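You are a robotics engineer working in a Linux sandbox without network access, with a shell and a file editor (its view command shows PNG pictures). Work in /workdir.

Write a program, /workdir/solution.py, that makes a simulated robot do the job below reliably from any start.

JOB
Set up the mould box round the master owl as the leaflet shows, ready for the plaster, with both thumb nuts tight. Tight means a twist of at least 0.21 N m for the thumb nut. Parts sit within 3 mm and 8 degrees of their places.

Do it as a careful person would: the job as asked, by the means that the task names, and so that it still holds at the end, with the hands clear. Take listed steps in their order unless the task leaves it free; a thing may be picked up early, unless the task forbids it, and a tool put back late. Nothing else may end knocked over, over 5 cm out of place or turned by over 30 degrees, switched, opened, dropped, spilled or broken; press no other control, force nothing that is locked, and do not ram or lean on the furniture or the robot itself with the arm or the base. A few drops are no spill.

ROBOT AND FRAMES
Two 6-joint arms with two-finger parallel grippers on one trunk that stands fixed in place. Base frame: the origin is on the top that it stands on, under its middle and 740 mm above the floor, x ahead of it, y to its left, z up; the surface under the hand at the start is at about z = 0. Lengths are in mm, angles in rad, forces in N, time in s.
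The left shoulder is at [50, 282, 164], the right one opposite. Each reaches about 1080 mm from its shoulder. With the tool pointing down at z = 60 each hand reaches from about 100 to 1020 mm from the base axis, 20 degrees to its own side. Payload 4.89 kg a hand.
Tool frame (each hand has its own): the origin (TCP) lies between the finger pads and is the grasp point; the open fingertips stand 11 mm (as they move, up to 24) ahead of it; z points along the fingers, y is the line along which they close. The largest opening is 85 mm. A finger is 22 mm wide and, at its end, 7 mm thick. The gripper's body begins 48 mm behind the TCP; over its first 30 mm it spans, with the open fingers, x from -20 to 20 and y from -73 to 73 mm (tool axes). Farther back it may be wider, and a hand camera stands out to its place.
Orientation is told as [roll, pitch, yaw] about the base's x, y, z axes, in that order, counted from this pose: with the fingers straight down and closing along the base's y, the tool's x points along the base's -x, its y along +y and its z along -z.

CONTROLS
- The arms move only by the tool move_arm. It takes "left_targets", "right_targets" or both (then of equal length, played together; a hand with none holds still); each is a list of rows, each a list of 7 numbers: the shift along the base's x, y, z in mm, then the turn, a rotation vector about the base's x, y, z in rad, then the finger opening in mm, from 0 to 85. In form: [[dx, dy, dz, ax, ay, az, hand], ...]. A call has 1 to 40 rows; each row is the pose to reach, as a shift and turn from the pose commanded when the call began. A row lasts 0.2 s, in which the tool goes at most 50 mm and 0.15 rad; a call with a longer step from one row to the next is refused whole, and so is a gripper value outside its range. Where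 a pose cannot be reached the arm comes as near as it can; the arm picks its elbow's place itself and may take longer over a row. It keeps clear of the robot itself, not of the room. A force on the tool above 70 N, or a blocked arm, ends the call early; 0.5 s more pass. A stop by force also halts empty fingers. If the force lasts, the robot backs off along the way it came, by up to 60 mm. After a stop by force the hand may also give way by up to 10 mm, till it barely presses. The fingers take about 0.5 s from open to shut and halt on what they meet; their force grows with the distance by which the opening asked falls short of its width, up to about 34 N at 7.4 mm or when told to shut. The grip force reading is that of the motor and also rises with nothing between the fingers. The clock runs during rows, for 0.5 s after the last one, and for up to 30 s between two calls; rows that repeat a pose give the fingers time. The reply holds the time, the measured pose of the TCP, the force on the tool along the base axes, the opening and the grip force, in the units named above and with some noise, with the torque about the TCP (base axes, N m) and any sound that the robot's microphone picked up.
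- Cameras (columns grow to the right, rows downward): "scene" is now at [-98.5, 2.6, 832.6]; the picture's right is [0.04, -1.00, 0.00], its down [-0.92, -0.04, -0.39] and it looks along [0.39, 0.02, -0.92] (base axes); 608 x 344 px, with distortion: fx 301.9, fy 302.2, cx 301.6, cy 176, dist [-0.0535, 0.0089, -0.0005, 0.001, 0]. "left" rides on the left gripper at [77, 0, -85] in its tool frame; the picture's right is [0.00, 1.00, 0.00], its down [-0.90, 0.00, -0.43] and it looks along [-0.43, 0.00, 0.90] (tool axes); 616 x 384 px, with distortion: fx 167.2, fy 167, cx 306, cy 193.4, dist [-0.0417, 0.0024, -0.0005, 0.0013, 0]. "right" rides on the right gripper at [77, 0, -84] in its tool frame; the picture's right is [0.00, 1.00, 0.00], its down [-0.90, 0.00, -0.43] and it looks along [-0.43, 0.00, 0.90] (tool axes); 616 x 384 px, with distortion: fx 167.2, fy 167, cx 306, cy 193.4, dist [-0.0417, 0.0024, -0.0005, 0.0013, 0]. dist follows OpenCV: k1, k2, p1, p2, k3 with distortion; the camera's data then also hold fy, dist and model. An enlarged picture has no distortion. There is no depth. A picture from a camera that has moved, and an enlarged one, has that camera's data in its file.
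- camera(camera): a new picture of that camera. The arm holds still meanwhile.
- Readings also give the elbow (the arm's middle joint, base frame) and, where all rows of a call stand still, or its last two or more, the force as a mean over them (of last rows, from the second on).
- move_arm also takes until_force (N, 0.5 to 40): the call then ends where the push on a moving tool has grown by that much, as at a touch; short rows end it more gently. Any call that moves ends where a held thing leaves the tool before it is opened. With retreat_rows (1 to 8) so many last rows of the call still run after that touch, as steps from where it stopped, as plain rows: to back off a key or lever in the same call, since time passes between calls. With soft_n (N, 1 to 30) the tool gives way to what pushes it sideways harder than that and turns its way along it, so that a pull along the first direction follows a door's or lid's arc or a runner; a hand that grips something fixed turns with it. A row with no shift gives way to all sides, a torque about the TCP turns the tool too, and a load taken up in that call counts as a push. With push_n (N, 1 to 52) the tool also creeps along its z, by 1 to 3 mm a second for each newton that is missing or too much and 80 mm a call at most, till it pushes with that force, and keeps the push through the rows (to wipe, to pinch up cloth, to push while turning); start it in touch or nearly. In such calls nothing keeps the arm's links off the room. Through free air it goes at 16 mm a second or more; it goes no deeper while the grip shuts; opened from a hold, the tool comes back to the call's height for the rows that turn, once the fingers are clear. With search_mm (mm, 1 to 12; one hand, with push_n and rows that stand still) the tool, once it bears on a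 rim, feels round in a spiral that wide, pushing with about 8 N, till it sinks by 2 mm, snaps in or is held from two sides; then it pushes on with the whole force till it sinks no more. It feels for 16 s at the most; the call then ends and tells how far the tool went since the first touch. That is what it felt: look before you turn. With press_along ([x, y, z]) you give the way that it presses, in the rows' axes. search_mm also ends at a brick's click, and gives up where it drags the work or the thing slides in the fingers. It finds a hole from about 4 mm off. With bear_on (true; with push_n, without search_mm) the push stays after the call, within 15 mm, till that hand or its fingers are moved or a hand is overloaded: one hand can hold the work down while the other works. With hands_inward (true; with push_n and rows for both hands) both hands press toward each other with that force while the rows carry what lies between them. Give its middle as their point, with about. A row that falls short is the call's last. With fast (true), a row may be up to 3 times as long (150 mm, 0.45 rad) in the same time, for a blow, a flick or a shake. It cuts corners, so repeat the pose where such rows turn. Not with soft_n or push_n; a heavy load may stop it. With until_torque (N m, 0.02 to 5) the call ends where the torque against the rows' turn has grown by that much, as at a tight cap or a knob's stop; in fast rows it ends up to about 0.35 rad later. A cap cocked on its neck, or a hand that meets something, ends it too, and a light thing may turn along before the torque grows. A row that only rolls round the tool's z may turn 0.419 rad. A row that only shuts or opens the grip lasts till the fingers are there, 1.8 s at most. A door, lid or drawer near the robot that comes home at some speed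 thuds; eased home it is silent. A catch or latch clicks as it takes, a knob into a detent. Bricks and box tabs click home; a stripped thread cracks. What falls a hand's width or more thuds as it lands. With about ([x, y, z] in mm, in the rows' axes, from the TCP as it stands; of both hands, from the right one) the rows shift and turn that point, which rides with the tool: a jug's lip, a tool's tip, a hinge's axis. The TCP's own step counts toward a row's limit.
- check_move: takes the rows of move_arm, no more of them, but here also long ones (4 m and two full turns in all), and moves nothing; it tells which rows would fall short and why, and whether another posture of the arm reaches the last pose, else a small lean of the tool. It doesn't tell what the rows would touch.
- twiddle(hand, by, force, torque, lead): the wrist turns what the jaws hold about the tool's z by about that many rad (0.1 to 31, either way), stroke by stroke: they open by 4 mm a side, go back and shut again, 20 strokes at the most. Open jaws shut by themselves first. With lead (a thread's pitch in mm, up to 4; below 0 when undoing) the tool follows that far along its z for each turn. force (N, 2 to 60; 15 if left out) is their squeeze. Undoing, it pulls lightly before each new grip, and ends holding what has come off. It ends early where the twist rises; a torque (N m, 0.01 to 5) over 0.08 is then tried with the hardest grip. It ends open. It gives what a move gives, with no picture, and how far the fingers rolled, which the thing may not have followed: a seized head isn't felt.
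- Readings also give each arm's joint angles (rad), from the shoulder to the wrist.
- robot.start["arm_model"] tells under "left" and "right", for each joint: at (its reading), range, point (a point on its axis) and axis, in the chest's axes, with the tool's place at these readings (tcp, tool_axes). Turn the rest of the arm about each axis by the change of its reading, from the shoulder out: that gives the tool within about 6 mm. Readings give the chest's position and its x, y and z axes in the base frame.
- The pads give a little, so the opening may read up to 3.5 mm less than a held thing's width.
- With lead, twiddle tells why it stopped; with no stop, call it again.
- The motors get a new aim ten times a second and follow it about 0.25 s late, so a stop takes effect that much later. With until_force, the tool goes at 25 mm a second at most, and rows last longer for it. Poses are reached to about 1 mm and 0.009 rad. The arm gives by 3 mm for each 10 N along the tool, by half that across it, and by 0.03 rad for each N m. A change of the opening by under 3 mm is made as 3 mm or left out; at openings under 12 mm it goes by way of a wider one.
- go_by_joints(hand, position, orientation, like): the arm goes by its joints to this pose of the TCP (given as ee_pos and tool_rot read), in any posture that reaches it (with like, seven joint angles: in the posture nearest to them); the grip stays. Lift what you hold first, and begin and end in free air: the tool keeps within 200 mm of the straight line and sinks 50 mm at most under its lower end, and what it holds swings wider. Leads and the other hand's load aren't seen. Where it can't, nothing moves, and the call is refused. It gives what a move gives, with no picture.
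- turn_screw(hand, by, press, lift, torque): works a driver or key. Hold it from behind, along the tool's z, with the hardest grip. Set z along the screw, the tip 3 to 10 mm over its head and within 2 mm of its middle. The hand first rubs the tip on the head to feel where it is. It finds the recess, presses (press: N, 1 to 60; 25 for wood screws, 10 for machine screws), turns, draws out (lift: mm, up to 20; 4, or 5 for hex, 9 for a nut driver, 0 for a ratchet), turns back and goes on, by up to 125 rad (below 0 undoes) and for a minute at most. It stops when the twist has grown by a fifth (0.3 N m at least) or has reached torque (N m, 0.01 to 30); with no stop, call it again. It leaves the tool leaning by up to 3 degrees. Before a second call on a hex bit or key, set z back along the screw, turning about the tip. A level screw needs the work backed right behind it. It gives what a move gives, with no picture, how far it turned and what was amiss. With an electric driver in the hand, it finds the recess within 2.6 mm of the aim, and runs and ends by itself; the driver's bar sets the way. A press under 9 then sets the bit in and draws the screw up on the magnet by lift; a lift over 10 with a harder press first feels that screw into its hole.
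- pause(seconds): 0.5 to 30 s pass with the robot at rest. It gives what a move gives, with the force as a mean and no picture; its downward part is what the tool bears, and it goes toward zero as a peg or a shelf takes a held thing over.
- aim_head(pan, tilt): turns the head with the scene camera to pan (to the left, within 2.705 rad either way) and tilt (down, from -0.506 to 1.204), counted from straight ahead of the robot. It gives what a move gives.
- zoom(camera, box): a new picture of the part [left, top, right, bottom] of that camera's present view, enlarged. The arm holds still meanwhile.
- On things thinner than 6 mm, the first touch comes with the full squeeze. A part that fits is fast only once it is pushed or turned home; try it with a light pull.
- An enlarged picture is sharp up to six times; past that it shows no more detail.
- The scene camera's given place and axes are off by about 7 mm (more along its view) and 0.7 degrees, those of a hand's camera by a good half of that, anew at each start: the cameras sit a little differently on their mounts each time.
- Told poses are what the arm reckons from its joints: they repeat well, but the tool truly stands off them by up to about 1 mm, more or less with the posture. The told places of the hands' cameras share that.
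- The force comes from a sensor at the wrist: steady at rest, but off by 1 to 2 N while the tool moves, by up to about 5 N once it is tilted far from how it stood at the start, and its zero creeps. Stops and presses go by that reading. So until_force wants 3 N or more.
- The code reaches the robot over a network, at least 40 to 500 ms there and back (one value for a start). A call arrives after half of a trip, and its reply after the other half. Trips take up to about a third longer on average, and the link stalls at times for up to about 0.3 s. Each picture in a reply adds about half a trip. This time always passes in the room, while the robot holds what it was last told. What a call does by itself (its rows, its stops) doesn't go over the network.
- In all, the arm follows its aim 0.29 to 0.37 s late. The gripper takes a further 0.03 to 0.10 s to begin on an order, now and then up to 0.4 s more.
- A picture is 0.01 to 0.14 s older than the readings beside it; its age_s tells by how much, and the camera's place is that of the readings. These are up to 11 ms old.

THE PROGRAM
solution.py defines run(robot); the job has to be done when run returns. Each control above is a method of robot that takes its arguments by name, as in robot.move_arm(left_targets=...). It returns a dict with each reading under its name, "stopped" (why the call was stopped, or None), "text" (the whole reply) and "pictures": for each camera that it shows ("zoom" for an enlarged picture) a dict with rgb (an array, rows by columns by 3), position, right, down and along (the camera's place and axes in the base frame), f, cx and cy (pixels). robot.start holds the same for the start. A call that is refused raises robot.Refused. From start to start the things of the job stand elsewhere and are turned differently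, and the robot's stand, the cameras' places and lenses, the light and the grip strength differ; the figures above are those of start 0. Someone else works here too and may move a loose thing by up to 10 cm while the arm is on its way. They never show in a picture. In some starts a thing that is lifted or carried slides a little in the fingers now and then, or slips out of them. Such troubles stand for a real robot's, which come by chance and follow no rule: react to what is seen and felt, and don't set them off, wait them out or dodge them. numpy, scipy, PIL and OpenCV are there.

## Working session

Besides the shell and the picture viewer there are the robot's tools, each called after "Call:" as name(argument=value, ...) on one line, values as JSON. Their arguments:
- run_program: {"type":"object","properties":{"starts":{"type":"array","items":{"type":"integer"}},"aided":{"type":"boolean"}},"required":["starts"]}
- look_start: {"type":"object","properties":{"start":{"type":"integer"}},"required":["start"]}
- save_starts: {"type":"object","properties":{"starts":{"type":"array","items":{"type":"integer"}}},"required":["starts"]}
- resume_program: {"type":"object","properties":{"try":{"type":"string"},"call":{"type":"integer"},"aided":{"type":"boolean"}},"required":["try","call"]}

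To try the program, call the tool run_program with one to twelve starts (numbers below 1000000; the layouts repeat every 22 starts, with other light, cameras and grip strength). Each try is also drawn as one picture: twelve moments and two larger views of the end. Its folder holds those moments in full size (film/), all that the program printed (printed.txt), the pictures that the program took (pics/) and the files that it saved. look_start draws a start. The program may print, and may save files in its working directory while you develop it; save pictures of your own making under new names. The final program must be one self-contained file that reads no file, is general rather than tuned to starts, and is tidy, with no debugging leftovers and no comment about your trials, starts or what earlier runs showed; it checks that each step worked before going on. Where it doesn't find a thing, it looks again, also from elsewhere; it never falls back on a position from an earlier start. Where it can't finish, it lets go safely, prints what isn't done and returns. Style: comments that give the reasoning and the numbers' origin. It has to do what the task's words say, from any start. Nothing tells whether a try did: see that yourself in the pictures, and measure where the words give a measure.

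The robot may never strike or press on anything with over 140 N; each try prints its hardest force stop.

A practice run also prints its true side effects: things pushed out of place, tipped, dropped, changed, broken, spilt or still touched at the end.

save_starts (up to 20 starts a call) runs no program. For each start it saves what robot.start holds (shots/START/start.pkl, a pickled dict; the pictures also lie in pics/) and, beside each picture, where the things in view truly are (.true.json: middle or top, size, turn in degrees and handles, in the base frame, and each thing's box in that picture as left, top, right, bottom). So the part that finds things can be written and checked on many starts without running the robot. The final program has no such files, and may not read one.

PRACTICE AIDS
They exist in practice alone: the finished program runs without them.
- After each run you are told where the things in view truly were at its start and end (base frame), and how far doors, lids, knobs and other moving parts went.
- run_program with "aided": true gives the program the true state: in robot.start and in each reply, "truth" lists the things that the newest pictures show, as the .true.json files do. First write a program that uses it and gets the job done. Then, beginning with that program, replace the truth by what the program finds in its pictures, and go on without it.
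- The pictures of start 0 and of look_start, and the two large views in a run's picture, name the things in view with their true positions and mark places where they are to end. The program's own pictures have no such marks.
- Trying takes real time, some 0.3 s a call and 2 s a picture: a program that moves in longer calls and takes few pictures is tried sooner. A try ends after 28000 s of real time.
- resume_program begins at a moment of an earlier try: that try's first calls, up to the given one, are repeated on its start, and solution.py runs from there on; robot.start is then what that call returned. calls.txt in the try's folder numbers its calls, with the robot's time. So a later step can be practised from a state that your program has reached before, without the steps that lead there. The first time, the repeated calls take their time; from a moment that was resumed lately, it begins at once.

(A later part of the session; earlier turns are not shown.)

```bash
cd /workdir/dev; cat c_shapes.py d_view.py
```

```text
# ----------------------------------------------------------------------------
# Shapes: unions of convex pieces, plus lines that lie in their faces.
# ----------------------------------------------------------------------------

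def ring(x, y, z, a, b=None, start=0.0, end=2 * PI, n=25):
    t = np.linspace(start, end, n)
    return np.c_[x + a * np.cos(t), y + (b or a) * np.sin(t), np.full(n, z)]


def lathe(profile, x=0.0):
    """A convex turned piece from (radius, height) pairs."""
    return np.vstack([ring(x, 0, z, r, n=33)[:-1] for r, z in profile])


def prism(outline, z0, z1):
    return np.array([(x, y, z) for x, y in outline for z in (z0, z1)], float)


def brick(x, y, z):
    return corners(*box(x, y, z))


def egg(middle, radii, bluntness=2.0, roll=0.0):
    """An ellipsoid round the x axis; a bluntness over 2 makes its flanks straighter."""
    t = np.linspace(-PI / 2, PI / 2, 15)
    along = np.sign(t) * np.abs(np.sin(t)) ** (2 / bluntness)
    across = np.abs(np.cos(t)) ** (2 / bluntness)
    round_x = np.linspace(0, 2 * PI, 24, endpoint=False)
    points = np.array([(a, r * np.cos(w), r * np.sin(w)) for a, r in zip(along, across) for w in round_x])
    return apply(pose(middle, (roll, 0, 0)), np.unique(points.round(5), axis=0) * radii)


class Shape:
    """Holds points along all edges that a picture may show, `step` mm apart.
    A line is (points, normal of the face that it lies in)."""

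    def __init__(self, pieces, lines=(), step=1.5, rounded=False):
        hulls = [ConvexHull(piece) for piece in pieces]
        self.pieces = [hull.points[hull.vertices] for hull in hulls]
        self.planes = [np.unique(hull.equations.round(5), axis=0) for hull in hulls]
        self.cloud = np.vstack(self.pieces)
        self.middle = (self.cloud.min(0) + self.cloud.max(0)) / 2
        self.radius = np.linalg.norm(self.cloud - self.middle, axis=1).max()
        self.boxes = [self._box_round(piece) for piece in self.pieces]
        samples = [self._hull_edges(hull, i, step) for i, hull in enumerate(hulls)]
        for points, normal in lines:
            normals = np.tile(normal, (len(points) - 1, 1))
            samples.append(self._along(points[:-1], points[1:], normals, normals, step))
        self.points, self.ways, self.left, self.right = np.split(np.vstack(samples), 4, axis=1)
        # Facets under 25 degrees apart stand for a round face, which shows only its outline.
        bend = (self.left * self.right).sum(1)
        self.sharp = ((bend < np.cos(np.radians(25))) | (bend > 1 - 1e-9)) & (not rounded)

    @staticmethod
    def _box_round(piece):
        low, high = piece.min(0), piece.max(0)
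        radii = np.linalg.norm((piece - (low + high) / 2)[:, :2], axis=1)
        return box(*zip(low, high), round_=radii.max() < 0.51 * (high - low)[:2].min())

    @staticmethod
    def _along(a, b, left, right, step):
        count = np.maximum(np.round(np.linalg.norm(b - a, axis=1) / step), 1).astype(int)
        edge = np.repeat(np.arange(len(a)), count)
        share = np.concatenate([(np.arange(n) + 0.5) / n for n in count])[:, None]
        return np.hstack([a[edge] + share * (b - a)[edge], unit(b - a)[edge], left[edge], right[edge]])

    def _hull_edges(self, hull, index, step):
        face, k = np.nonzero(hull.neighbors > np.arange(len(hull.simplices))[:, None])
        left, right = hull.equations[face, :3], hull.equations[hull.neighbors[face, k], :3]
        a, b = (hull.points[hull.simplices[face, (k + i) % 3]] for i in (1, 2))
        bent = (left * right).sum(1) < 1 - 1e-5
        samples = self._along(a[bent], b[bent], left[bent], right[bent], step)
        for i, planes in enumerate(self.planes):       # seams between pieces do not show
            if i != index:
                samples = samples[(samples[:, :3] @ planes[:, :3].T + planes[:, 3]).max(1) > 0.05]
        return samples

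    def hides(self, points, eye, grow):
        """Which points lie behind this shape grown by so many mm; all in the shape's frame."""
        hidden = np.zeros(len(points), bool)
        for planes in self.planes:
            start = points @ planes[:, :3].T + planes[:, 3] - grow
            fall = start - (planes[:, :3] @ eye + planes[:, 3] - grow)
            cross = start / np.where(np.abs(fall) < 1e-9, 1e-9, fall)
            enter = np.where(fall >= 0, cross, 0).max(1)
            leave = np.where(fall < 0, cross, 1).min(1)
            hidden |= np.maximum(enter, 0) < np.minimum(leave, 1)
        return hidden

    def edges_seen_from(self, eye):
        sight = unit(eye - self.points)
        left, right = (sight * self.left).sum(1), (sight * self.right).sum(1)
        outline = (left > 0) != (right > 0)
        seen = np.nonzero(outline | (self.sharp & (np.minimum(left, right) > 0.05)))[0]
        seen = seen[~self.hides(self.points[seen], eye, -0.2)]
        return self.points[seen], self.ways[seen]


# All sizes below were measured in enlarged hand-camera pictures of the parts.
# A part's origin lies under its middle, with x along its length.

PLATE_TOP, GROOVE_FLOOR, BOX_TOP, SCREW_TOP = 22.0, 14.0, 84.0, 113.6
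CLAY_HEIGHT = 16.0
POST_X, GROOVE_Y, NOTCH_X = 98.0, 50.0, 74.0
SLOT = 4.35                     # half the width of the grooves and notches; boards are 8 thick
STUD_HOLES = ((-54.0, 33.0), (50.0, 33.0))
CLAW_HOLE_X = 9.0


def base_shape():
    """The painted owl's head points to -x, which tells the base's two ends apart."""
    pieces = [brick((-120, 120), (-78, 78), (2, PLATE_TOP))]
    lines = [ring(-38.5, 0, PLATE_TOP, 16.2, 18.15, 0.7, 2 * PI - 0.7)]
    for s in (-1, 1):
        pieces += [lathe([(9, PLATE_TOP), (9, BOX_TOP)], s * POST_X),
                   lathe([(4, BOX_TOP), (4, SCREW_TOP - 1), (3, SCREW_TOP)], s * POST_X)]
        groove = np.array([(1, 1), (-1, 1), (-1, -1), (1, -1), (1, 1)]) * (95.5, SLOT) + (0, s * GROOVE_Y)
        lines += [np.c_[groove, np.full(5, PLATE_TOP)],
                  ring(-1.4, 0, PLATE_TOP, 28.05, 20.55, s * 0.7, s * 2.5, 13),
                  ring(26, s * 12.55, PLATE_TOP, 5, 10.25, -s * 1.2, s * 2.8, 13)]
    return Shape(pieces, [(line, UP) for line in lines], step=3.0)


def clay_shape(side):
    """The half that lies at +y (side 1) or -y. Its origin is that of the whole bed.
    The outline is cut into convex slices where its inner edge turns inward."""
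    inner = [[(-69, 0.3), (-55.3, 0.3), (-51.8, 13)], [(-51.8, 13), (-44, 19.2)], [(-44, 19.2), (-27, 20), (-13, 21.6)],
             [(-13, 21.6), (12.2, 22.6), (18.2, 25.6)], [(18.2, 25.6), (30.4, 25.6)],
             [(30.4, 25.6), (30.9, 8.9), (69, 16)]]
    flip = np.array([1, side, 1])
    pieces = [prism(edge + [(edge[-1][0], 45.1), (edge[0][0], 45.1)], 0, CLAY_HEIGHT) * flip for edge in inner]
    lines = [(ring(x, y, CLAY_HEIGHT, 4.8) * flip, UP) for x, y in STUD_HOLES]
    lines += [(ring(x, 34, z, 3.4) * flip, way) for x in (-25, 20) for z, way in ((CLAY_HEIGHT, UP), (0, -UP))]
    return Shape(pieces, lines, step=2.0)


def board_shape(length, height, notch_at, notch_z):
    """A board with two notches that span the heights notch_z."""
    rest = (0, notch_z[0]) if notch_z[0] else (notch_z[1], height)
    spans = [(-length / 2, -notch_at - SLOT), (-notch_at + SLOT, notch_at - SLOT), (notch_at + SLOT, length / 2)]
    return Shape([brick((-length / 2, length / 2), (-4, 4), rest)]
                 + [brick(span, (-4, 4), notch_z) for span in spans], step=2.0)


def owl_shape():
    """It lies on its back: head at -x, body, beak and two feet."""
    return Shape([egg((-26.1, 0, 14.8), (14.8, 17.2, 16)), egg((11, 0, 15.7), (24, 20.2, 16.2), 2.35),
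                  egg((-20, 0, 29.5), (3, 8, 9))]
                 + [egg((37.3, s * 12.7, 24), (4.75, 5.5, 11), roll=-s * 0.68) for s in (-1, 1)],
                 step=3.0, rounded=True)


def plug_shape():
    return Shape([prism([(-18.3, -8), (18.3, -14.8), (18.3, 14.8), (-18.3, 8)], 0, 26)])


def stud_shape():
    return Shape([lathe([(3.3, 0), (4.4, 1.9), (4.4, 10.2)]),
                  lathe([(7.4, 10.2), (7.2, 18.8), (5.5, 22.8)])], step=1.0)


def claw_shape():
    """A bar on two feet; the toe that hooks over the short board is at -x."""
    return Shape([brick((-27, 27), (-12, 12), (6, 17)), brick((-27, -22), (-12, 12), (0, 6)),
                  brick((19, 27), (-12, 12), (0, 6))],
                 [(ring(CLAW_HOLE_X, 0, 17, 4.8), UP), (ring(CLAW_HOLE_X, 0, 6, 4.8), -UP)])


def nut_shape():
    """The knob's twelve lobes reach from 14.2 to 15 mm; their mean stands for them."""
    return Shape([lathe([(9, 0), (9, 5.6)]), lathe([(13.8, 5.6), (14.6, 6.4), (14.6, 16.2), (13.8, 17)])],
                 [(ring(0, 0, 17, 4.3, n=49), UP), (ring(0, 0, 0, 4.3, n=49), -UP)])



def leaflet_shape():
    """A panel on a prop, leaning back by 31 degrees; its origin is the middle of its foot."""
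    shape = Shape([np.array([(x, y, z) for x in (-210, 210) for y, z in ((0, 3), (160, 265), (193, 3))])], step=5.0)
    shape.boxes = moved(pose(turn=(-np.radians(31), 0, 0)), [box((-210, 210), (0, 160), (0, 310))])
    return shape


def joined(*placed, step):
    return Shape([apply(T, piece) for shape, T in placed for piece in shape.pieces], step=step)

# ----------------------------------------------------------------------------
# Pictures, and fitting a shape's edges to them.
# ----------------------------------------------------------------------------

def camera_pose(picture):
    T = np.eye(4)
    T[:3, :3] = Rotation.from_matrix(np.c_[picture["right"], picture["down"], picture["along"]]).as_matrix()
    T[:3, 3] = picture["position"]
    return T


def fill(clouds, size):
    canvas = np.zeros((size[1], size[0]), np.uint8)
    for pixels in clouds:
        cv2.fillConvexPoly(canvas, cv2.convexHull((np.clip(pixels, -3e4, 3e4) * 8).astype(np.int32)), 1, shift=3)
    return canvas


def grown(mask, pixels):
    width = 2 * int(round(pixels)) + 1
    return cv2.dilate(mask.astype(np.uint8), cv2.getStructuringElement(cv2.MORPH_ELLIPSE, (width, width))) > 0


class View:
    """A picture without distortion, with its camera's pose."""

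    def __init__(self, rgb, T, f, centre):
        # The told centre counts from the picture's corner; pixel indices count from a pixel's middle.
        self.rgb, self.T, self.f, self.centre = rgb, T, f, np.array(centre) - 0.5
        self.size = np.array(rgb.shape[1::-1])
        self.smooth = cv2.GaussianBlur(rgb.astype(np.float32), (0, 0), 0.7)
        # Most pixels lie on plain faces, so the median step between them is the grain.
        grain = np.median(np.linalg.norm(self.smooth[::3, 2:] - self.smooth[::3, :-2], axis=2))
        self.faintest_edge = max(5.0, 2.2 * grain)
        self.blocked = np.zeros(rgb.shape[:2], bool)    # where the robot itself is in the picture

    @property
    def eye(self):
        return self.T[:3, 3]

    def project(self, points):
        c = apply(inv(self.T), points)
        return c[..., :2] / np.maximum(c[..., 2:], 1.0) * self.f + self.centre

    def on_level(self, pixels, z):
        """Where the sight lines of these pixels meet the height z (far off if they do not)."""
        flat_rays = (np.asarray(pixels, float) - self.centre) / self.f
        rays = np.concatenate([flat_rays, np.ones_like(flat_rays[..., :1])], -1) @ self.T[:3, :3].T
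        return self.eye + rays * (z - self.eye[2]) / np.minimum(rays[..., 2:], -1e-3)

    def pixels_per_mm(self, point):
        return self.f / max(apply(inv(self.T), point)[2], 1.0)

    def inside(self, pixels, border=0.0):
        return ((pixels > border) & (pixels < self.size - 1 - border)).all(-1)

    def at(self, mask, points):
        """The mask's value where these points appear; False outside the picture."""
        pixels = self.project(points)
        column, row = np.clip(pixels.round().astype(int), 0, self.size - 1).T
        return mask[row, column] & self.inside(pixels, 3)

    def outline(self, pieces):
        """The mask of the pixels that these convex pieces cover."""
        clouds = []
        for piece in pieces:
            depth = apply(inv(self.T), piece)[:, 2:] - 10       # what is nearer than 10 mm is cut off
            ahead = depth[:, 0] > 0
            a, b = depth[ahead, None], depth[~ahead]
            cuts = (piece[~ahead] * a - piece[ahead, None] * b) / (a - b)
            if ahead.any():
                clouds.append(self.project(np.vstack([piece[ahead], cuts.reshape(-1, 3)])))
        return fill(clouds, self.size) > 0

    def edges_near(self, pixels, along, reach):
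        """For each pixel, the offset across `along` to the likeliest edge within reach."""
        across = np.c_[-along[:, 1], along[:, 0]]
        steps = np.arange(-int(reach) - 2, int(reach) + 3)
        grid = pixels[:, None] + steps[:, None] * across[:, None]
        strips = [(grid + k * along[:, None]).astype(np.float32) for k in (-1.5, 0, 1.5)]
        colour = sum(cv2.remap(self.smooth, s[..., 0], s[..., 1], cv2.INTER_LINEAR,
                               borderMode=cv2.BORDER_REPLICATE) for s in strips) / 3
        rise = np.linalg.norm(colour[:, 2:] - colour[:, :-2], axis=2)
        before, here, after, steps = rise[:, :-2], rise[:, 1:-1], rise[:, 2:], steps[2:-2]
        peak = (here >= before) & (here >= after) & (here > self.faintest_edge)
        # The square root keeps a glaring edge from outbidding a fair one that is nearer.
        merit = peak * np.sqrt(here) * np.exp(-(steps / reach) ** 2)
        at = np.arange(len(pixels)), merit.argmax(1)
        bend = np.minimum(before[at] - 2 * here[at] + after[at], -1e-6)
        offset = steps[at[1]] + np.clip(0.5 * (before[at] - after[at]) / bend, -0.5, 0.5)
        return across, offset, peak[at]


def visible_edges(shape, T, view, others):
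    """The shape's edge points that this view can show; `others` are (shape, pose) in the way."""
    points, ways = shape.edges_seen_from(apply(inv(T), view.eye))
    world = apply(T, points)
    # Edges at the table drown in their own shadow.
    keep = view.at(~view.blocked, world) & (world[:, 2] > 2.5)
    for other, at in others:
        index = np.nonzero(keep)[0]
        keep[index] = ~other.hides(apply(inv(at), world[index]), apply(inv(at), view.eye), 0.8)
    return points[keep], ways[keep]


def edge_offsets(points, ways, T, view, reach):
    pixels = view.project(apply(T, points))
    along = unit(view.project(apply(T, points + 0.2 * ways)) - pixels)
    return (pixels, *view.edges_near(pixels, along, reach))


def fit(shape, guess, view, doubt, reach, others=(), pivot=None):
    """Moves a shape from `guess` until its edges lie on those in the view.
    doubt: how far the guess may be off in the six ways of the frame `pivot` (mm, rad).
    reach: how far to look for edges at first (mm).
    Returns the pose and the share of its visible edges that the picture bears out."""
    middle = apply(guess, shape.middle)
    pivot = pose(middle) if pivot is None else pivot
    scale = view.pixels_per_mm(middle)
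    firmness = np.diag(1 / np.array(doubt, float) ** 2)
    change, T = np.zeros(6), guess
    for i, pixels_off in enumerate(np.geomspace(max(reach * scale, 3), 2.5, 7)):
        if i % 3 == 0:
            points, ways = visible_edges(shape, T, view, others)
        if len(points) < 20:
            return T, 0.0
        pixels, across, offset, found = edge_offsets(points, ways, T, view, pixels_off)
        target = (pixels * across).sum(1) + offset
        # Neighbouring points err alike: all together count as 30 measurements good to 0.15 mm.
        trust = 30 / len(points) / max(0.15 * scale, 0.4) ** 2
        for _ in range(3):
            world = apply(T, points)
            c = apply(inv(view.T), world)
            miss = target - (view.project(world) * across).sum(1)
            slope = np.c_[across, -(across * c[:, :2]).sum(1) / c[:, 2]] * view.f / c[:, 2:]
            slope = slope @ view.T[:3, :3].T @ pivot[:3, :3]
            J = np.c_[slope, np.cross(apply(inv(pivot), world), slope)]
            weight = trust * found / (1 + (miss / max(pixels_off / 3.5, 0.7)) ** 2)
            change += np.linalg.solve(J.T * weight @ J + firmness, J.T @ (weight * miss) - firmness @ change)
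            T = pivot @ pose(change[:3], change[3:]) @ inv(pivot) @ guess
    # The shapes are true to about 0.4 mm, and an edge is placed to about a pixel.
    near = max(1.2, 0.4 * scale)
    _, _, offset, found = edge_offsets(points, ways, T, view, near + 1)
    return T, float(np.mean(found & (np.abs(offset) < near)))



def best_fit(shape, guesses, view, doubt, reach, others=(), pivot=None):
    """Tries the guesses in turn until one fits beyond doubt; returns the best."""
    best = guesses[0], 0.0
    for guess in guesses:
        best = max(best, fit(shape, guess, view, doubt, reach, others, pivot), key=lambda result: result[1])
        if best[1] > 0.85:
            break
    return best
```

```bash
cd /workdir/dev; cat e_find.py f_parts.py
```

```text
# ----------------------------------------------------------------------------
# Finding things: blobs of a thing's colour, matched by outline, confirmed by edges.
# ----------------------------------------------------------------------------

class Colours:
    """A view's colours as log(R/G) and log(G/B), counted from the table's own, which
    cancels the camera's cast; and its brightness over that of the table nearby."""

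    def __init__(self, view, free):
        log = np.log(view.smooth + 4)
        tint = -np.diff(log, axis=2)
        sample, centre = tint[::3, ::3][free[::3, ::3]], np.array([0.09, 0.22])     # beige
        for radius in (0.18, 0.1, 0.06):
            near = sample[np.linalg.norm(sample - centre, axis=1) < radius]
            centre = np.median(near, axis=0) if len(near) > 200 else centre
        self.red, self.yellow = np.moveaxis(tint - centre, 2, 0)
        self.table = np.hypot(self.red, self.yellow) < 0.09
        weight = (self.table & free)[::8, ::8].astype(np.float32) + 1e-4
        level = cv2.GaussianBlur(weight * log[::8, ::8, 1], (0, 0), 8) / cv2.GaussianBlur(weight, (0, 0), 8)
        self.light = np.exp(log[..., 1] - cv2.resize(level, tuple(view.size)))
        self.grey = (np.abs(self.red + 0.1) < 0.17) & (self.yellow < -0.07) & (self.yellow > -0.42)


# Each limit lies midway between the colour clusters that the things form.
COLOUR = {
    "green": lambda c: (c.red < -0.28) & (c.yellow > -0.1),
    "yellow": lambda c: (c.yellow > 0.33) & (c.red < 0.45 * c.yellow),
    "clay": lambda c: (c.red > 0.2) & (c.yellow > 0.17 * c.red) & (c.yellow < 1.3 * c.red),
    "red": lambda c: (c.red > 0.27) & (c.yellow < 0.25 * c.red),
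    "blue": lambda c: (c.red + c.yellow < -0.36) & (c.yellow < -0.1),
    "wood": lambda c: (c.red > 0.03) & (c.red < 0.25) & (c.yellow > 0.07) & (c.yellow < 0.4),
    "white": lambda c: c.grey & (c.light > 0.62),
    "black": lambda c: (c.red < 0.08) & (c.red > -0.3) & (c.yellow < 0) & (c.light < 0.55),
    "grey": lambda c: c.grey & (c.yellow < -0.11),
    "not table": lambda c: ~c.table,
}


def slide(shape, poses, view, votes, way, size):
    """Slides the shape's outline in each pose over the view, by up to `way` pixels, at a scale
    that makes its radius `size` pixels. A pixel votes 1 if it has the thing's colour, -1 if not
    and 0 if it is hidden. The poses share their middle. Returns (merit, best pose) for each."""
    middle = apply(poses[0], shape.middle)
    pixel, shrink = view.project(middle), size / (shape.radius * view.pixels_per_mm(middle))
    edge = int(1.5 * size)
    half = np.round(np.multiply(way, shrink)).astype(int) + edge
    window = cv2.warpAffine(votes, np.c_[np.eye(2) * shrink, half - pixel * shrink], tuple(2 * half + 1))
    matches = []
    for T in poses:
        clouds = [(view.project(apply(T, piece)) - pixel) * shrink + edge for piece in shape.pieces]
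        body = fill(clouds, (2 * edge + 1,) * 2)
        stencil = (1.4 * body - 0.4 * grown(body, size / 10)).astype(np.float32)
        _, most, _, corner = cv2.minMaxLoc(cv2.matchTemplate(window, stencil, cv2.TM_CCORR))
        end = view.on_level(pixel + (np.add(corner, edge) - half) / shrink, middle[2])
        matches.append((most / max(body.sum(), 1), shifted(T, end - middle)))
    return matches


def turned(T, about, yaws):
    """The pose turned about the upright through one of its own points."""
    x, y, _ = apply(T, about)
    return [flat(x, y, yaw) @ flat(-x, -y) @ T for yaw in yaws]


def guesses(kind, rest, view, votes, blob):
    """The two likeliest poses for a blob: the best, and the best that faces the other way."""
    shape, (left, top, width, height) = kind.mark, blob
    middle = apply(rest, shape.middle)
    start = view.on_level((left + width / 2, top + height / 2), middle[2])
    radius = shape.radius * view.pixels_per_mm(start)
    step = PI / 24                          # moves the rim by 3 of the 22 pixels in the radius
    poses = turned(shifted(rest, start - middle), shape.middle, np.arange(*kind.turns, step))
    matches = sorted(slide(shape, poses, view, votes, (width / 2 + radius / 2, height / 2 + radius / 2), 22),
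                     key=lambda match: -match[0])
    best = [matches[0][1]]
    best += [T for _, T in matches if angle(T, best[0]) > PI / 2][:1]
    fine = np.linspace(-step, step, 9)
    return [max(slide(shape, turned(T, shape.middle, fine), view, votes, (radius / 4,) * 2, 55),
                key=lambda match: match[0])[1] for T in best]


def quality_of(kind, T, edges, view, coloured, free):
    """0 unless enough of the thing is in view, has its colour, stands out from what is
    round it and shows its edges; 1 if all that is wholly so."""
    shown = view.at(free, apply(T, kind.mark.points)).mean()
    if shown < 0.4 or edges < 0.45:
        return 0.0
    body = view.outline([apply(T, piece) for piece in kind.mark.pieces])
    rim = grown(body, 4 * view.pixels_per_mm(T[:3, 3])) & ~body
    cover, spill = ((coloured & free & area).sum() / max((free & area).sum(), 1) for area in (body, rim))
    return (cover > 0.55 and spill < 0.45) * shown * (cover - spill + 2 * edges) / 3


LEVEL = (1e-3, 1e-5, 1e-5)      # doubt about the height and tilt of a thing that rests on the table


def spot(kinds, most, view, colours, free, others, level=LEVEL):
    """Up to `most` things of these kinds, which share a colour, in the `free` pixels of a view,
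    as (quality, kind, pose), the best first. Their pixels are taken out of `free`."""
    coloured = COLOUR[kinds[0].colour](colours)
    found, count = [], -1
    while count < len(found) < most:        # things that touch form one blob, so look again
        count, trials = len(found), []
        votes = cv2.blur(np.where(free, np.where(coloured, 1, -1), 0).astype(np.float32), (3, 3))
        for *blob, area in cv2.connectedComponentsWithStats((votes > 0.3).astype(np.uint8))[2][1:]:
            scale = view.pixels_per_mm(view.on_level(np.add(blob[:2], np.divide(blob[2:], 2)), 0))
            if area < 0.12 * (kinds[0].mark.radius * scale) ** 2:
                continue
            for kind, rest in [(kind, rest) for kind in kinds for rest in kind.rests]:
                reach = 1.5 + 0.03 * kind.shape.radius
                for guess in guesses(kind, rest, view, votes, blob):
                    T, edges = fit(kind.shape, guess, view, (reach, reach, *level, 0.1), reach, others)
                    trials.append((quality_of(kind, T, edges, view, coloured, free), edges, kind, T))
        for quality, edges, kind, T in sorted(trials, key=lambda trial: -trial[0]):
            if quality > 0.5 and len(found) < most and quality_of(kind, T, edges, view, coloured, free) > 0.8 * quality:
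                found.append((quality, kind, T))
                body = view.outline([apply(T, piece) for piece in kind.shape.pieces])
                free &= ~grown(body, 2 * view.pixels_per_mm(T[:3, 3]))
    return found

# ----------------------------------------------------------------------------
# The things of the job, how each is held, and where the leaflet puts it.
# ----------------------------------------------------------------------------

class Kind:
    """period: the turn after which the thing looks the same.
    mark: the part of the shape that has its colour, if not all.
    grips: (x, y, height of the fingertips, width, turn); at turn 0 the fingers close along y.
    lean: how far the hand may lean when it seats the thing.
    entry: how far above its seat the thing first meets what guides it.
    drop: how far above its seat it has to be let go."""

    def __init__(self, name, shape, colour=None, period=2 * PI, turns=None, mark=None,
                 grips=(), lean=0.0, entry=0.0, drop=0.0):
        self.name, self.shape, self.colour, self.period = name, shape, colour, period
        self.turns, self.mark = turns or (0, period), mark or shape
        self.grips, self.lean, self.entry, self.drop = grips, lean, entry, drop
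        self.rests = [np.eye(4)]
        self.alike = [flat(0, 0, yaw) for yaw in np.arange(0, 2 * PI - 1e-6, period)]
        _, spread = np.unique(np.round(shape.points / 20), axis=0, return_index=True)
        self.balls = np.c_[shape.points[spread], np.full(len(spread), 3.0)]

    def like(self, T, other):
        """Of the poses that look the same as T, the one nearest to `other`."""
        yaw = yaw_of(inv(T) @ other)
        return T @ flat(0, 0, yaw if self.period == ROUND else self.period * np.round(yaw / self.period))


ROUND = PI / 6                  # a turned part is tried in twelve turns
CLAYS = [Kind("clay half", clay_shape(side), "clay", lean=0.55, entry=14,
              grips=[(x, side * y, 3, width, 0) for x, y, width in ((0, 33.6, 23), (-27, 32.6, 25))])
         for side in (1, -1)]
# The fingertips have to stay above the clay, so the owl falls the last few millimetres.
OWL = Kind("owl", owl_shape(), "white", lean=0.0, entry=16, drop=6.5, grips=[(9, 0, 10, 39.2, 0)])
PLUG = Kind("plug", plug_shape(), "yellow", lean=0.0, entry=16,
            grips=[(-4, 0, 17.5, 25.4, 0), (0, 0, 17.5, 36.6, PI / 2)])
STUD = Kind("stud", stud_shape(), "green", ROUND, entry=10.2, grips=[(0, 0, 11.7, 14.8, 0)])
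LONG_BOARD = Kind("long board", board_shape(190, 70, NOTCH_X, (39, 70)), "white", PI, lean=0.55, entry=24,
                  grips=[(x, 0, 48, 8, 0) for x in (0, 35)])
# Gripped in its middle, a short board would put a finger too near the post.
SHORT_BOARD = Kind("short board", board_shape(140, 62, GROOVE_Y, (0, 31)), "blue", PI, lean=0.55, entry=62,
                   grips=[(x, 0, 40, 8, 0) for x in (26,)])
CLAW = Kind("claw", claw_shape(), "red", lean=0.27, entry=SCREW_TOP - BOX_TOP + 6,
            grips=[(3, 0, 7.5, 24, 0), (0, 0, 7.5, 54, PI / 2)])
NUT = Kind("thumb nut", nut_shape(), "black", ROUND, entry=SCREW_TOP - 95, grips=[(0, 0, 6.5, 29.5, 0)])

BASE = Kind("base", base_shape(), "grey")
BLOCK = Kind("stud block", Shape([brick((-85, 85), (-18, 18), (0, 16))], step=3.0), "wood", PI)
RACK = Kind("rack", Shape([brick((-35, 35), (-90, 90), (0, 18))], step=3.0))
RACK_SLOTS = [(kind, flat(0, y, 0, 6)) for kind, y in
              ((LONG_BOARD, 69), (LONG_BOARD, 23), (SHORT_BOARD, -23), (SHORT_BOARD, -69))]
# The white boards are too like the table, so the rack is found with all four by the blue ones.
FULL_RACK = Kind("rack", joined((RACK.shape, np.eye(4)), *((kind.shape, T) for kind, T in RACK_SLOTS), step=3.0),
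                 "blue", mark=joined(*((kind.shape, T) for kind, T in RACK_SLOTS[2:]), step=6.0))
# The leaflet faces the robot, and only its lower part is seen against the table.
LEAFLET = Kind("leaflet", leaflet_shape(), "not table", turns=(-2.4, -0.7), mark=Shape(
    [np.array([(x, y, z) for x in (-210, 210) for y, z in ((0, 3), (114, 190), (5, 3))])], step=9.0))


class Thing:
    """T is its pose, or None while that is not known; seat is where it belongs on the base."""

    def __init__(self, kind, seat=None):
        self.kind, self.seat = kind, seat
        self.T, self.done, self.last_place = None, False, None

    def lose(self):
        self.last_place, self.T, self.done = self.T[:3, 3] * (1, 1, 0), None, False


def parts_in_order():
    """The parts in the order of the leaflet's steps, with their seats as its top view shows."""
    # The clay halves are aimed 0.15 mm outward, within their pins' play, so as to pass each other.
    seats = [(kind, flat(0, 0.15 * side, 0, PLATE_TOP)) for kind, side in zip(CLAYS, (1, -1))]
    seats += [(OWL, flat(-12, 0, 0, PLATE_TOP)), (PLUG, flat(50.3, 0, 0, PLATE_TOP))]
    seats += [(STUD, flat(x, side * y, 0, PLATE_TOP + CLAY_HEIGHT - STUD.entry))
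              for side in (1, -1) for x, y in STUD_HOLES]
    seats += [(LONG_BOARD, flat(0, y, 0, GROOVE_FLOOR)) for y in (GROOVE_Y, -GROOVE_Y)]
    seats += [(SHORT_BOARD, flat(x, 0, PI / 2, PLATE_TOP)) for x in (NOTCH_X, -NOTCH_X)]
    seats += [(CLAW, flat(0, 0, yaw) @ flat(POST_X - CLAW_HOLE_X, 0, 0, BOX_TOP - 6)) for yaw in (0, PI)]
    seats += [(NUT, flat(x, 0, 0, BOX_TOP + 11)) for x in (POST_X, -POST_X)]
    return [Thing(kind, seat) for kind, seat in seats]
```

```bash
cd /workdir/dev; cat g_rig.py
```

```text
# ----------------------------------------------------------------------------
# The robot: readings, pictures and moves that keep clear of all that is known.
# ----------------------------------------------------------------------------

class Trouble(Exception):
    """A step did not work out; it may be tried again."""


# How far short of its own links the robot stops by itself, as measured with check_move
# against the bodies above.
OTHER_ARM_MARGIN = 42.0
LINK_MARGINS = dict(foot=22.0, column=22.0, shoulder=34.0)
OWN_ARM_MARGIN = 34.0
ROOM_MARGIN = 12.0              # to walls, leaflet and mast, whose places are known to some 5 mm
TRAVEL_MARGIN = 20.0            # to things, on the way, where rows cut corners
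TRAVEL_HEIGHT = 50.0            # over the owl, the tallest thing that may lie about unnoticed
PAD_GIVE = 4.5                  # the opening is told to read up to 3.5 mm under a held thing's width
LEVERS = np.array([700, 700, 600, 350, 300, 100])       # mm that the hand moves for each rad of a joint


def guarded(links_, margin):
    return [(name, a, b, radius + LINK_MARGINS.get(name, margin)) for name, a, b, radius in links_]


class Arm:
    def __init__(self, hand, start):
        self.hand = hand
        self.read(start)
        self.opening, self.held, self.grip, self.gripped = 85.0, None, None, 0.0
        self.lens = start["pictures"][hand]
        self.camera = inv(self.tool) @ camera_pose(self.lens)
        self.mount = np.eye(4)      # the camera's true pose, counted from the told one

    def read(self, reply):
        position, turn, joints, self.width = (
            reply[f"{self.hand}_{name}"] for name in ("ee_pos", "tool_rot", "joint angles", "grip_width"))
        self.tool = pose(position, Rotation.from_euler("xyz", turn).as_rotvec()) @ TOOL_DOWN
        self.q = np.delete(joints, 2)       # the third of the seven readings is no joint

    def balls(self, opening=None):
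        """The hand with what it holds."""
        balls = hand_balls(self.opening if opening is None else opening)
        if self.held:
            balls = np.vstack([balls, carried(self.grip[None], self.held.kind.balls)[0]])
        return balls


class Rig:
    def __init__(self, robot):
        self.robot = robot
        self.arms = {hand: Arm(hand, robot.start) for hand in SIDE}
        self.scene_lens, self.scene_error = robot.start["pictures"]["scene"], np.eye(4)
        self.things, self.walls = [], []
        self.random = np.random.default_rng(0)

    def other(self, arm):
        return self.arms["left" if arm.hand == "right" else "right"]

    def call(self, control, **arguments):
        try:
            reply = getattr(self.robot, control)(**arguments)
        except self.robot.Refused as refusal:
            raise Trouble(f"{control} was refused: {refusal}") from None
        for arm in self.arms.values():
            if arm.hand + "_ee_pos" in reply:
                arm.read(reply)
            if arm.held:
                arm.held.T = arm.tool @ arm.grip
                if arm.width < arm.gripped - PAD_GIVE:
                    part, arm.held = arm.held, None
                    part.lose()
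                    raise Trouble(f"the {part.kind.name} slipped out of the hand")
        return reply

    # Pictures.

    def placed(self, but=None):
        """The things whose place is known and that are in no hand."""
        held = [arm.held for arm in self.arms.values()]
        return [thing for thing in self.things if thing.T is not None and thing is not but and thing not in held]

    def block_robot(self, view, slack):
        joints, openings = ({hand: getattr(arm, name) for hand, arm in self.arms.items()} for name in ("q", "width"))
        view.blocked = view.outline(robot_pieces(joints, openings, view.eye, slack)) | (view.rgb.max(2) == 0)
        return view

    def zoom(self, camera, lens, T, points, tiles=1):
        """Enlarged pictures that together show these points from the camera pose T."""
        c = apply(inv(T), points)
        ideal = np.clip(c[:, :2] / np.maximum(c[:, 2:], 10), -2.2, 2.2)
        square = (ideal ** 2).sum(1, keepdims=True)
        pixels = ideal * (1 + lens["dist"][0] * square + lens["dist"][1] * square ** 2) * lens["f"]
        size, least = np.array(lens["rgb"].shape[1::-1]), np.array([64, 40])
        pixels = np.clip(pixels + (lens["cx"], lens["cy"]), 0, size)
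        span = np.maximum(np.ptp(pixels, axis=0), least)
        low = np.clip((pixels.min(0) + pixels.max(0) - span) / 2, 0, size - span)
        boxes = [np.r_[np.floor(low + span * tile / tiles), np.ceil(low + span * np.add(tile, 1) / tiles)]
                 for tile in itertools.product(range(tiles), repeat=2)]
        return [self.call("zoom", camera=camera, box=np.minimum(b, np.r_[size, size]).astype(int).tolist())
                ["pictures"]["zoom"] for b in boxes]

    def hand_view(self, arm, points):
        """An enlarged picture of those of the points that the gripper does not hide."""
        camera = arm.tool @ arm.camera @ arm.mount
        whole = self.block_robot(View(arm.lens["rgb"], camera, arm.lens["f"], (arm.lens["cx"], arm.lens["cy"])), 0.004)
        shown = whole.at(~whole.blocked, points)
        picture, = self.zoom(arm.hand, arm.lens, camera, points[shown] if shown.any() else points)
        view = View(picture["rgb"], camera_pose(picture) @ arm.mount, picture["f"], (picture["cx"], picture["cy"]))
        return self.block_robot(view, 0.004)

    def scene_view(self, points):
        """Three by three enlarged pictures, put together: about one pixel to the millimetre.
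        They all look the same way and differ only in scale and centre."""
        tiles = self.zoom("scene", self.scene_lens, camera_pose(self.scene_lens), points, tiles=3)
        f = np.median([tile["f"] for tile in tiles])
        lows = [-np.array([tile["cx"], tile["cy"]]) * f / tile["f"] for tile in tiles]
        highs = [low + np.array(tile["rgb"].shape[1::-1]) * f / tile["f"] for low, tile in zip(lows, tiles)]
        corner = np.min(lows, 0)
        width, height = (np.max(highs, 0) - corner).astype(int)
        rgb = np.zeros((height, width, 3), np.uint8)
        for low, tile in zip(lows, tiles):
            cv2.warpAffine(tile["rgb"], np.c_[np.eye(2) * f / tile["f"], low - corner], (width, height), rgb,
                           cv2.INTER_LINEAR, cv2.BORDER_TRANSPARENT)
        return self.block_robot(View(rgb, self.scene_error @ camera_pose(tiles[0]), f, -corner), 0.014)

    # Clearances: how many mm are left beyond the margin, for each row of joint angles.

    def obstacles(self, but=None):
        """What has to be passed with a wide berth, and what the fingers may come close to."""
        room, things = self.walls + MAST, []
        for thing in self.placed(but):
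            (room if thing.kind is LEAFLET else things).extend(moved(thing.T, thing.kind.shape.boxes))
        return Boxes(room), Boxes(things)

    @staticmethod
    def clearance(hand, q, balls, obstacles):
        """Columns: the arm to the room and to itself; the hand to things; the hand's height."""
        room, things = obstacles
        parts = capsules(hand, q)
        links_, held = link_balls(parts[2:]), carried(tool_poses(hand, q), balls)
        own = guarded(parts, OWN_ARM_MARGIN)
        own = np.minimum(link_gap(held, own[:4] + own[5:6]), link_gap(link_balls(parts[7:]), own[:4]))
        wide = np.minimum.reduce([room.gap(links_), things.gap(links_), room.gap(held),
                                  (links_[..., 2] - links_[..., 3]).min(1)])
        return np.c_[np.minimum(own, wide - ROOM_MARGIN), things.gap(held),
                     (held[..., 2] - held[..., 3]).min(1)]

    def apart(self, arm, q, balls, other_q):
        """The clearance to the other arm when that stands at other_q."""
        other = self.other(arm)
        tool = tool_poses(other.hand, other_q)
        body = np.concatenate([link_balls(capsules(arm.hand, q)[2:]), carried(tool_poses(arm.hand, q), balls)], 1)
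        its_balls = carried(tool, other.balls())[0]
        its_hand = Boxes([(tool[0] @ pose((20, 0, -60)), np.array([80.0, 75.0, 85.0]), False)]
                         + [box(*zip(its_balls[:, :3].min(0), its_balls[:, :3].max(0)))] * bool(other.held))
        return np.minimum(link_gap(body, guarded(capsules(other.hand, other_q), OTHER_ARM_MARGIN)),
                          its_hand.gap(body) - OTHER_ARM_MARGIN)

    # Ways from one posture to another.

    def route(self, arm, goal, opening):
        """Joint angles to pass through: straight, else over the top, else by a random search."""
        obstacles, balls, other_q = self.obstacles(), arm.balls(opening), self.other(arm).q
        ends = np.array([arm.q, goal])

        def spare(q):
            margins = (0, TRAVEL_MARGIN, TRAVEL_HEIGHT)
            return np.c_[self.clearance(arm.hand, q, balls, obstacles) - margins, self.apart(arm, q, balls, other_q)]

        # An end may lie within the margins; the way then has to leave them steadily or straight up.
        at_ends = np.minimum(spare(ends), 0) - 0.5
        if at_ends[1, 0] < -ROOM_MARGIN:
            raise Trouble("there is no room for the arm at its goal")

        def free(a, b, steadily=0.1):
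            q = np.linspace(a, b, int(np.abs((b - a) * LEVERS).max() / 12) + 2)
            gone = np.abs((q[:, None] - ends) * LEVERS).max(2)
            allowed = np.minimum((at_ends + steadily * gone[..., None]).min(1), 0)
            return all((spare(q[i::4]) >= allowed[i::4]).all() for i in (2, 0, 1, 3) if i < len(q))

        if free(*ends):
            return list(ends)
        tools = tool_poses(arm.hand, ends)
        for height in (160, 220, 300, 400):
            over = joints_for(arm.hand, [shifted(T, UP * max(height - T[2, 3], 0)) for T in tools])
            way = [ends[0], *over, ends[1]]
            if not np.isnan(over).any() and all(map(free, way, way[1:], (0, 0.1, 0))):
                return way
        return self.random_route(ends, free)

    def random_route(self, ends, free):
        """Grows a tree of free steps from each end until they meet (RRT-Connect), then cuts it short."""
        trees = [[[end]] for end in ends]       # each branch is held as its whole way from the root

        def grow(tree, aim):
            way = min(tree, key=lambda way: np.linalg.norm((aim - way[-1]) * LEVERS))
            step = way[-1] + (aim - way[-1]) * min(1, 150 / max(np.linalg.norm((aim - way[-1]) * LEVERS), 1e-9))
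            if free(way[-1], step):
                tree.append(way + [step])
                return tree[-1]
            return None

        for i in range(600):
            aim = self.random.normal(ends[self.random.integers(2)], (0.5, 0.4, 0.4, 0.4, 0.15, 0.8))
            mine = grow(trees[i % 2], np.clip(aim, JOINT_LOW, JOINT_HIGH))
            while mine and (theirs := grow(trees[1 - i % 2], mine[-1])):
                if np.allclose(theirs[-1], mine[-1]):
                    rest = (mine + theirs[::-1])[::-1 if i % 2 else 1]
                    way = rest[:1]
                    while len(rest) > 1:
                        rest = rest[next((j for j in range(len(rest) - 1, 1, -1) if free(rest[0], rest[j])), 1):]
                        way.append(rest[0])
                    return way
        raise Trouble("no free way was found")

    # Moves.

    def follow(self, arm, poses, opening=None, **options):
        """Takes the tool through poses that are at most a row apart; returns the last reply.
        The rows count from the measured pose, which takes up the arm's own small error."""
        arm.opening = arm.opening if opening is None else opening
        start = arm.tool
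        while poses:
            rows, poses = poses[:22], poses[22:]        # 22 rows turn by less than half a turn
            targets = [[*(T[:3, 3] - start[:3, 3]), *turn_of(T @ inv(start)), arm.opening] for T in rows]
            reply = self.call("move_arm", **{arm.hand + "_targets": np.round(targets, 5).tolist()}, **options)
            if reply["stopped"]:
                break
            start = rows[-1]
        return reply

    def line(self, arm, goal, step=40.0, **options):
        rows = int(max(distance(arm.tool, goal) / step, angle(arm.tool, goal) / 0.13)) + 1
        return self.follow(arm, [blend(arm.tool, goal, i / rows) for i in range(1, rows + 1)] + [goal], **options)

    def arrive(self, arm, goal, reply):
        if reply["stopped"] or distance(arm.tool, goal) > 6 or angle(arm.tool, goal) > 0.04:
            raise Trouble(f"the {arm.hand} arm did not get there: {reply['stopped']}")

    def move(self, arm, goal, **options):
        """A straight move through free air."""
        self.arrive(arm, goal, self.line(arm, goal, **options))

    def travel(self, arm, goal, opening=None):
        """Goes round all obstacles to these joint angles."""
        way = self.route(arm, goal, max(arm.width, opening or 0))
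        poses = []
        for a, b in zip(way, way[1:]):
            fine = tool_poses(arm.hand, np.linspace(a, b, 11))
            rows = 10 * max(max(distance(A, B) / 45, angle(A, B) / 0.135) for A, B in zip(fine, fine[1:]))
            rows = int(max(rows, np.abs(b - a).max() / 0.2)) + 1
            # Each corner is repeated, so that the arm, which lags, does not cut it.
            poses += [*tool_poses(arm.hand, np.linspace(a, b, rows + 1)[1:]), fine[-1]]
        self.arrive(arm, poses[-1], self.follow(arm, poses, opening))

    def set_fingers(self, arm, opening):
        return self.follow(arm, [arm.tool], opening)

    def parking(self, arm):
        """Postures for an idle arm, the handiest first: raised, with the tool down and swung
        outward or inward; then with the arm bolt upright, which clears the table round its foot."""
        folded = [(pan, -0.1, 1.6, 1.5, PI / 2, 0) for pan in (-0.45, -0.2, -0.05, 0.1, -0.9, -1.4, 0.4, 0.8)]
        upright = [(pan, -0.15, 0.5, 0.35, PI / 2, 0) for pan in (0, -0.6, 0.6, -1.2, 1.2, -1.8, 1.8, -2.3, -2.8)]
        q = np.array(folded + upright)
        spare = self.clearance(arm.hand, q, arm.balls(), self.obstacles())
        return q[(spare > (8, TRAVEL_MARGIN, TRAVEL_HEIGHT)).all(1)]

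    def park(self, arm, q=None):
        q = next(iter(self.parking(arm)), arm.q) if q is None else q
        if np.abs(q - arm.q).max() > 0.03:
            self.travel(arm, q)

    def go(self, arm, q, park, opening=None):
        """Sends the other arm to `park` and this one to q; if this one is in the way, it yields first."""
        other = self.other(arm)
        if self.apart(arm, arm.q[None], arm.balls(), park)[0] < 0:
            self.park(arm)
        self.park(other, park)
        self.travel(arm, q, opening)
```

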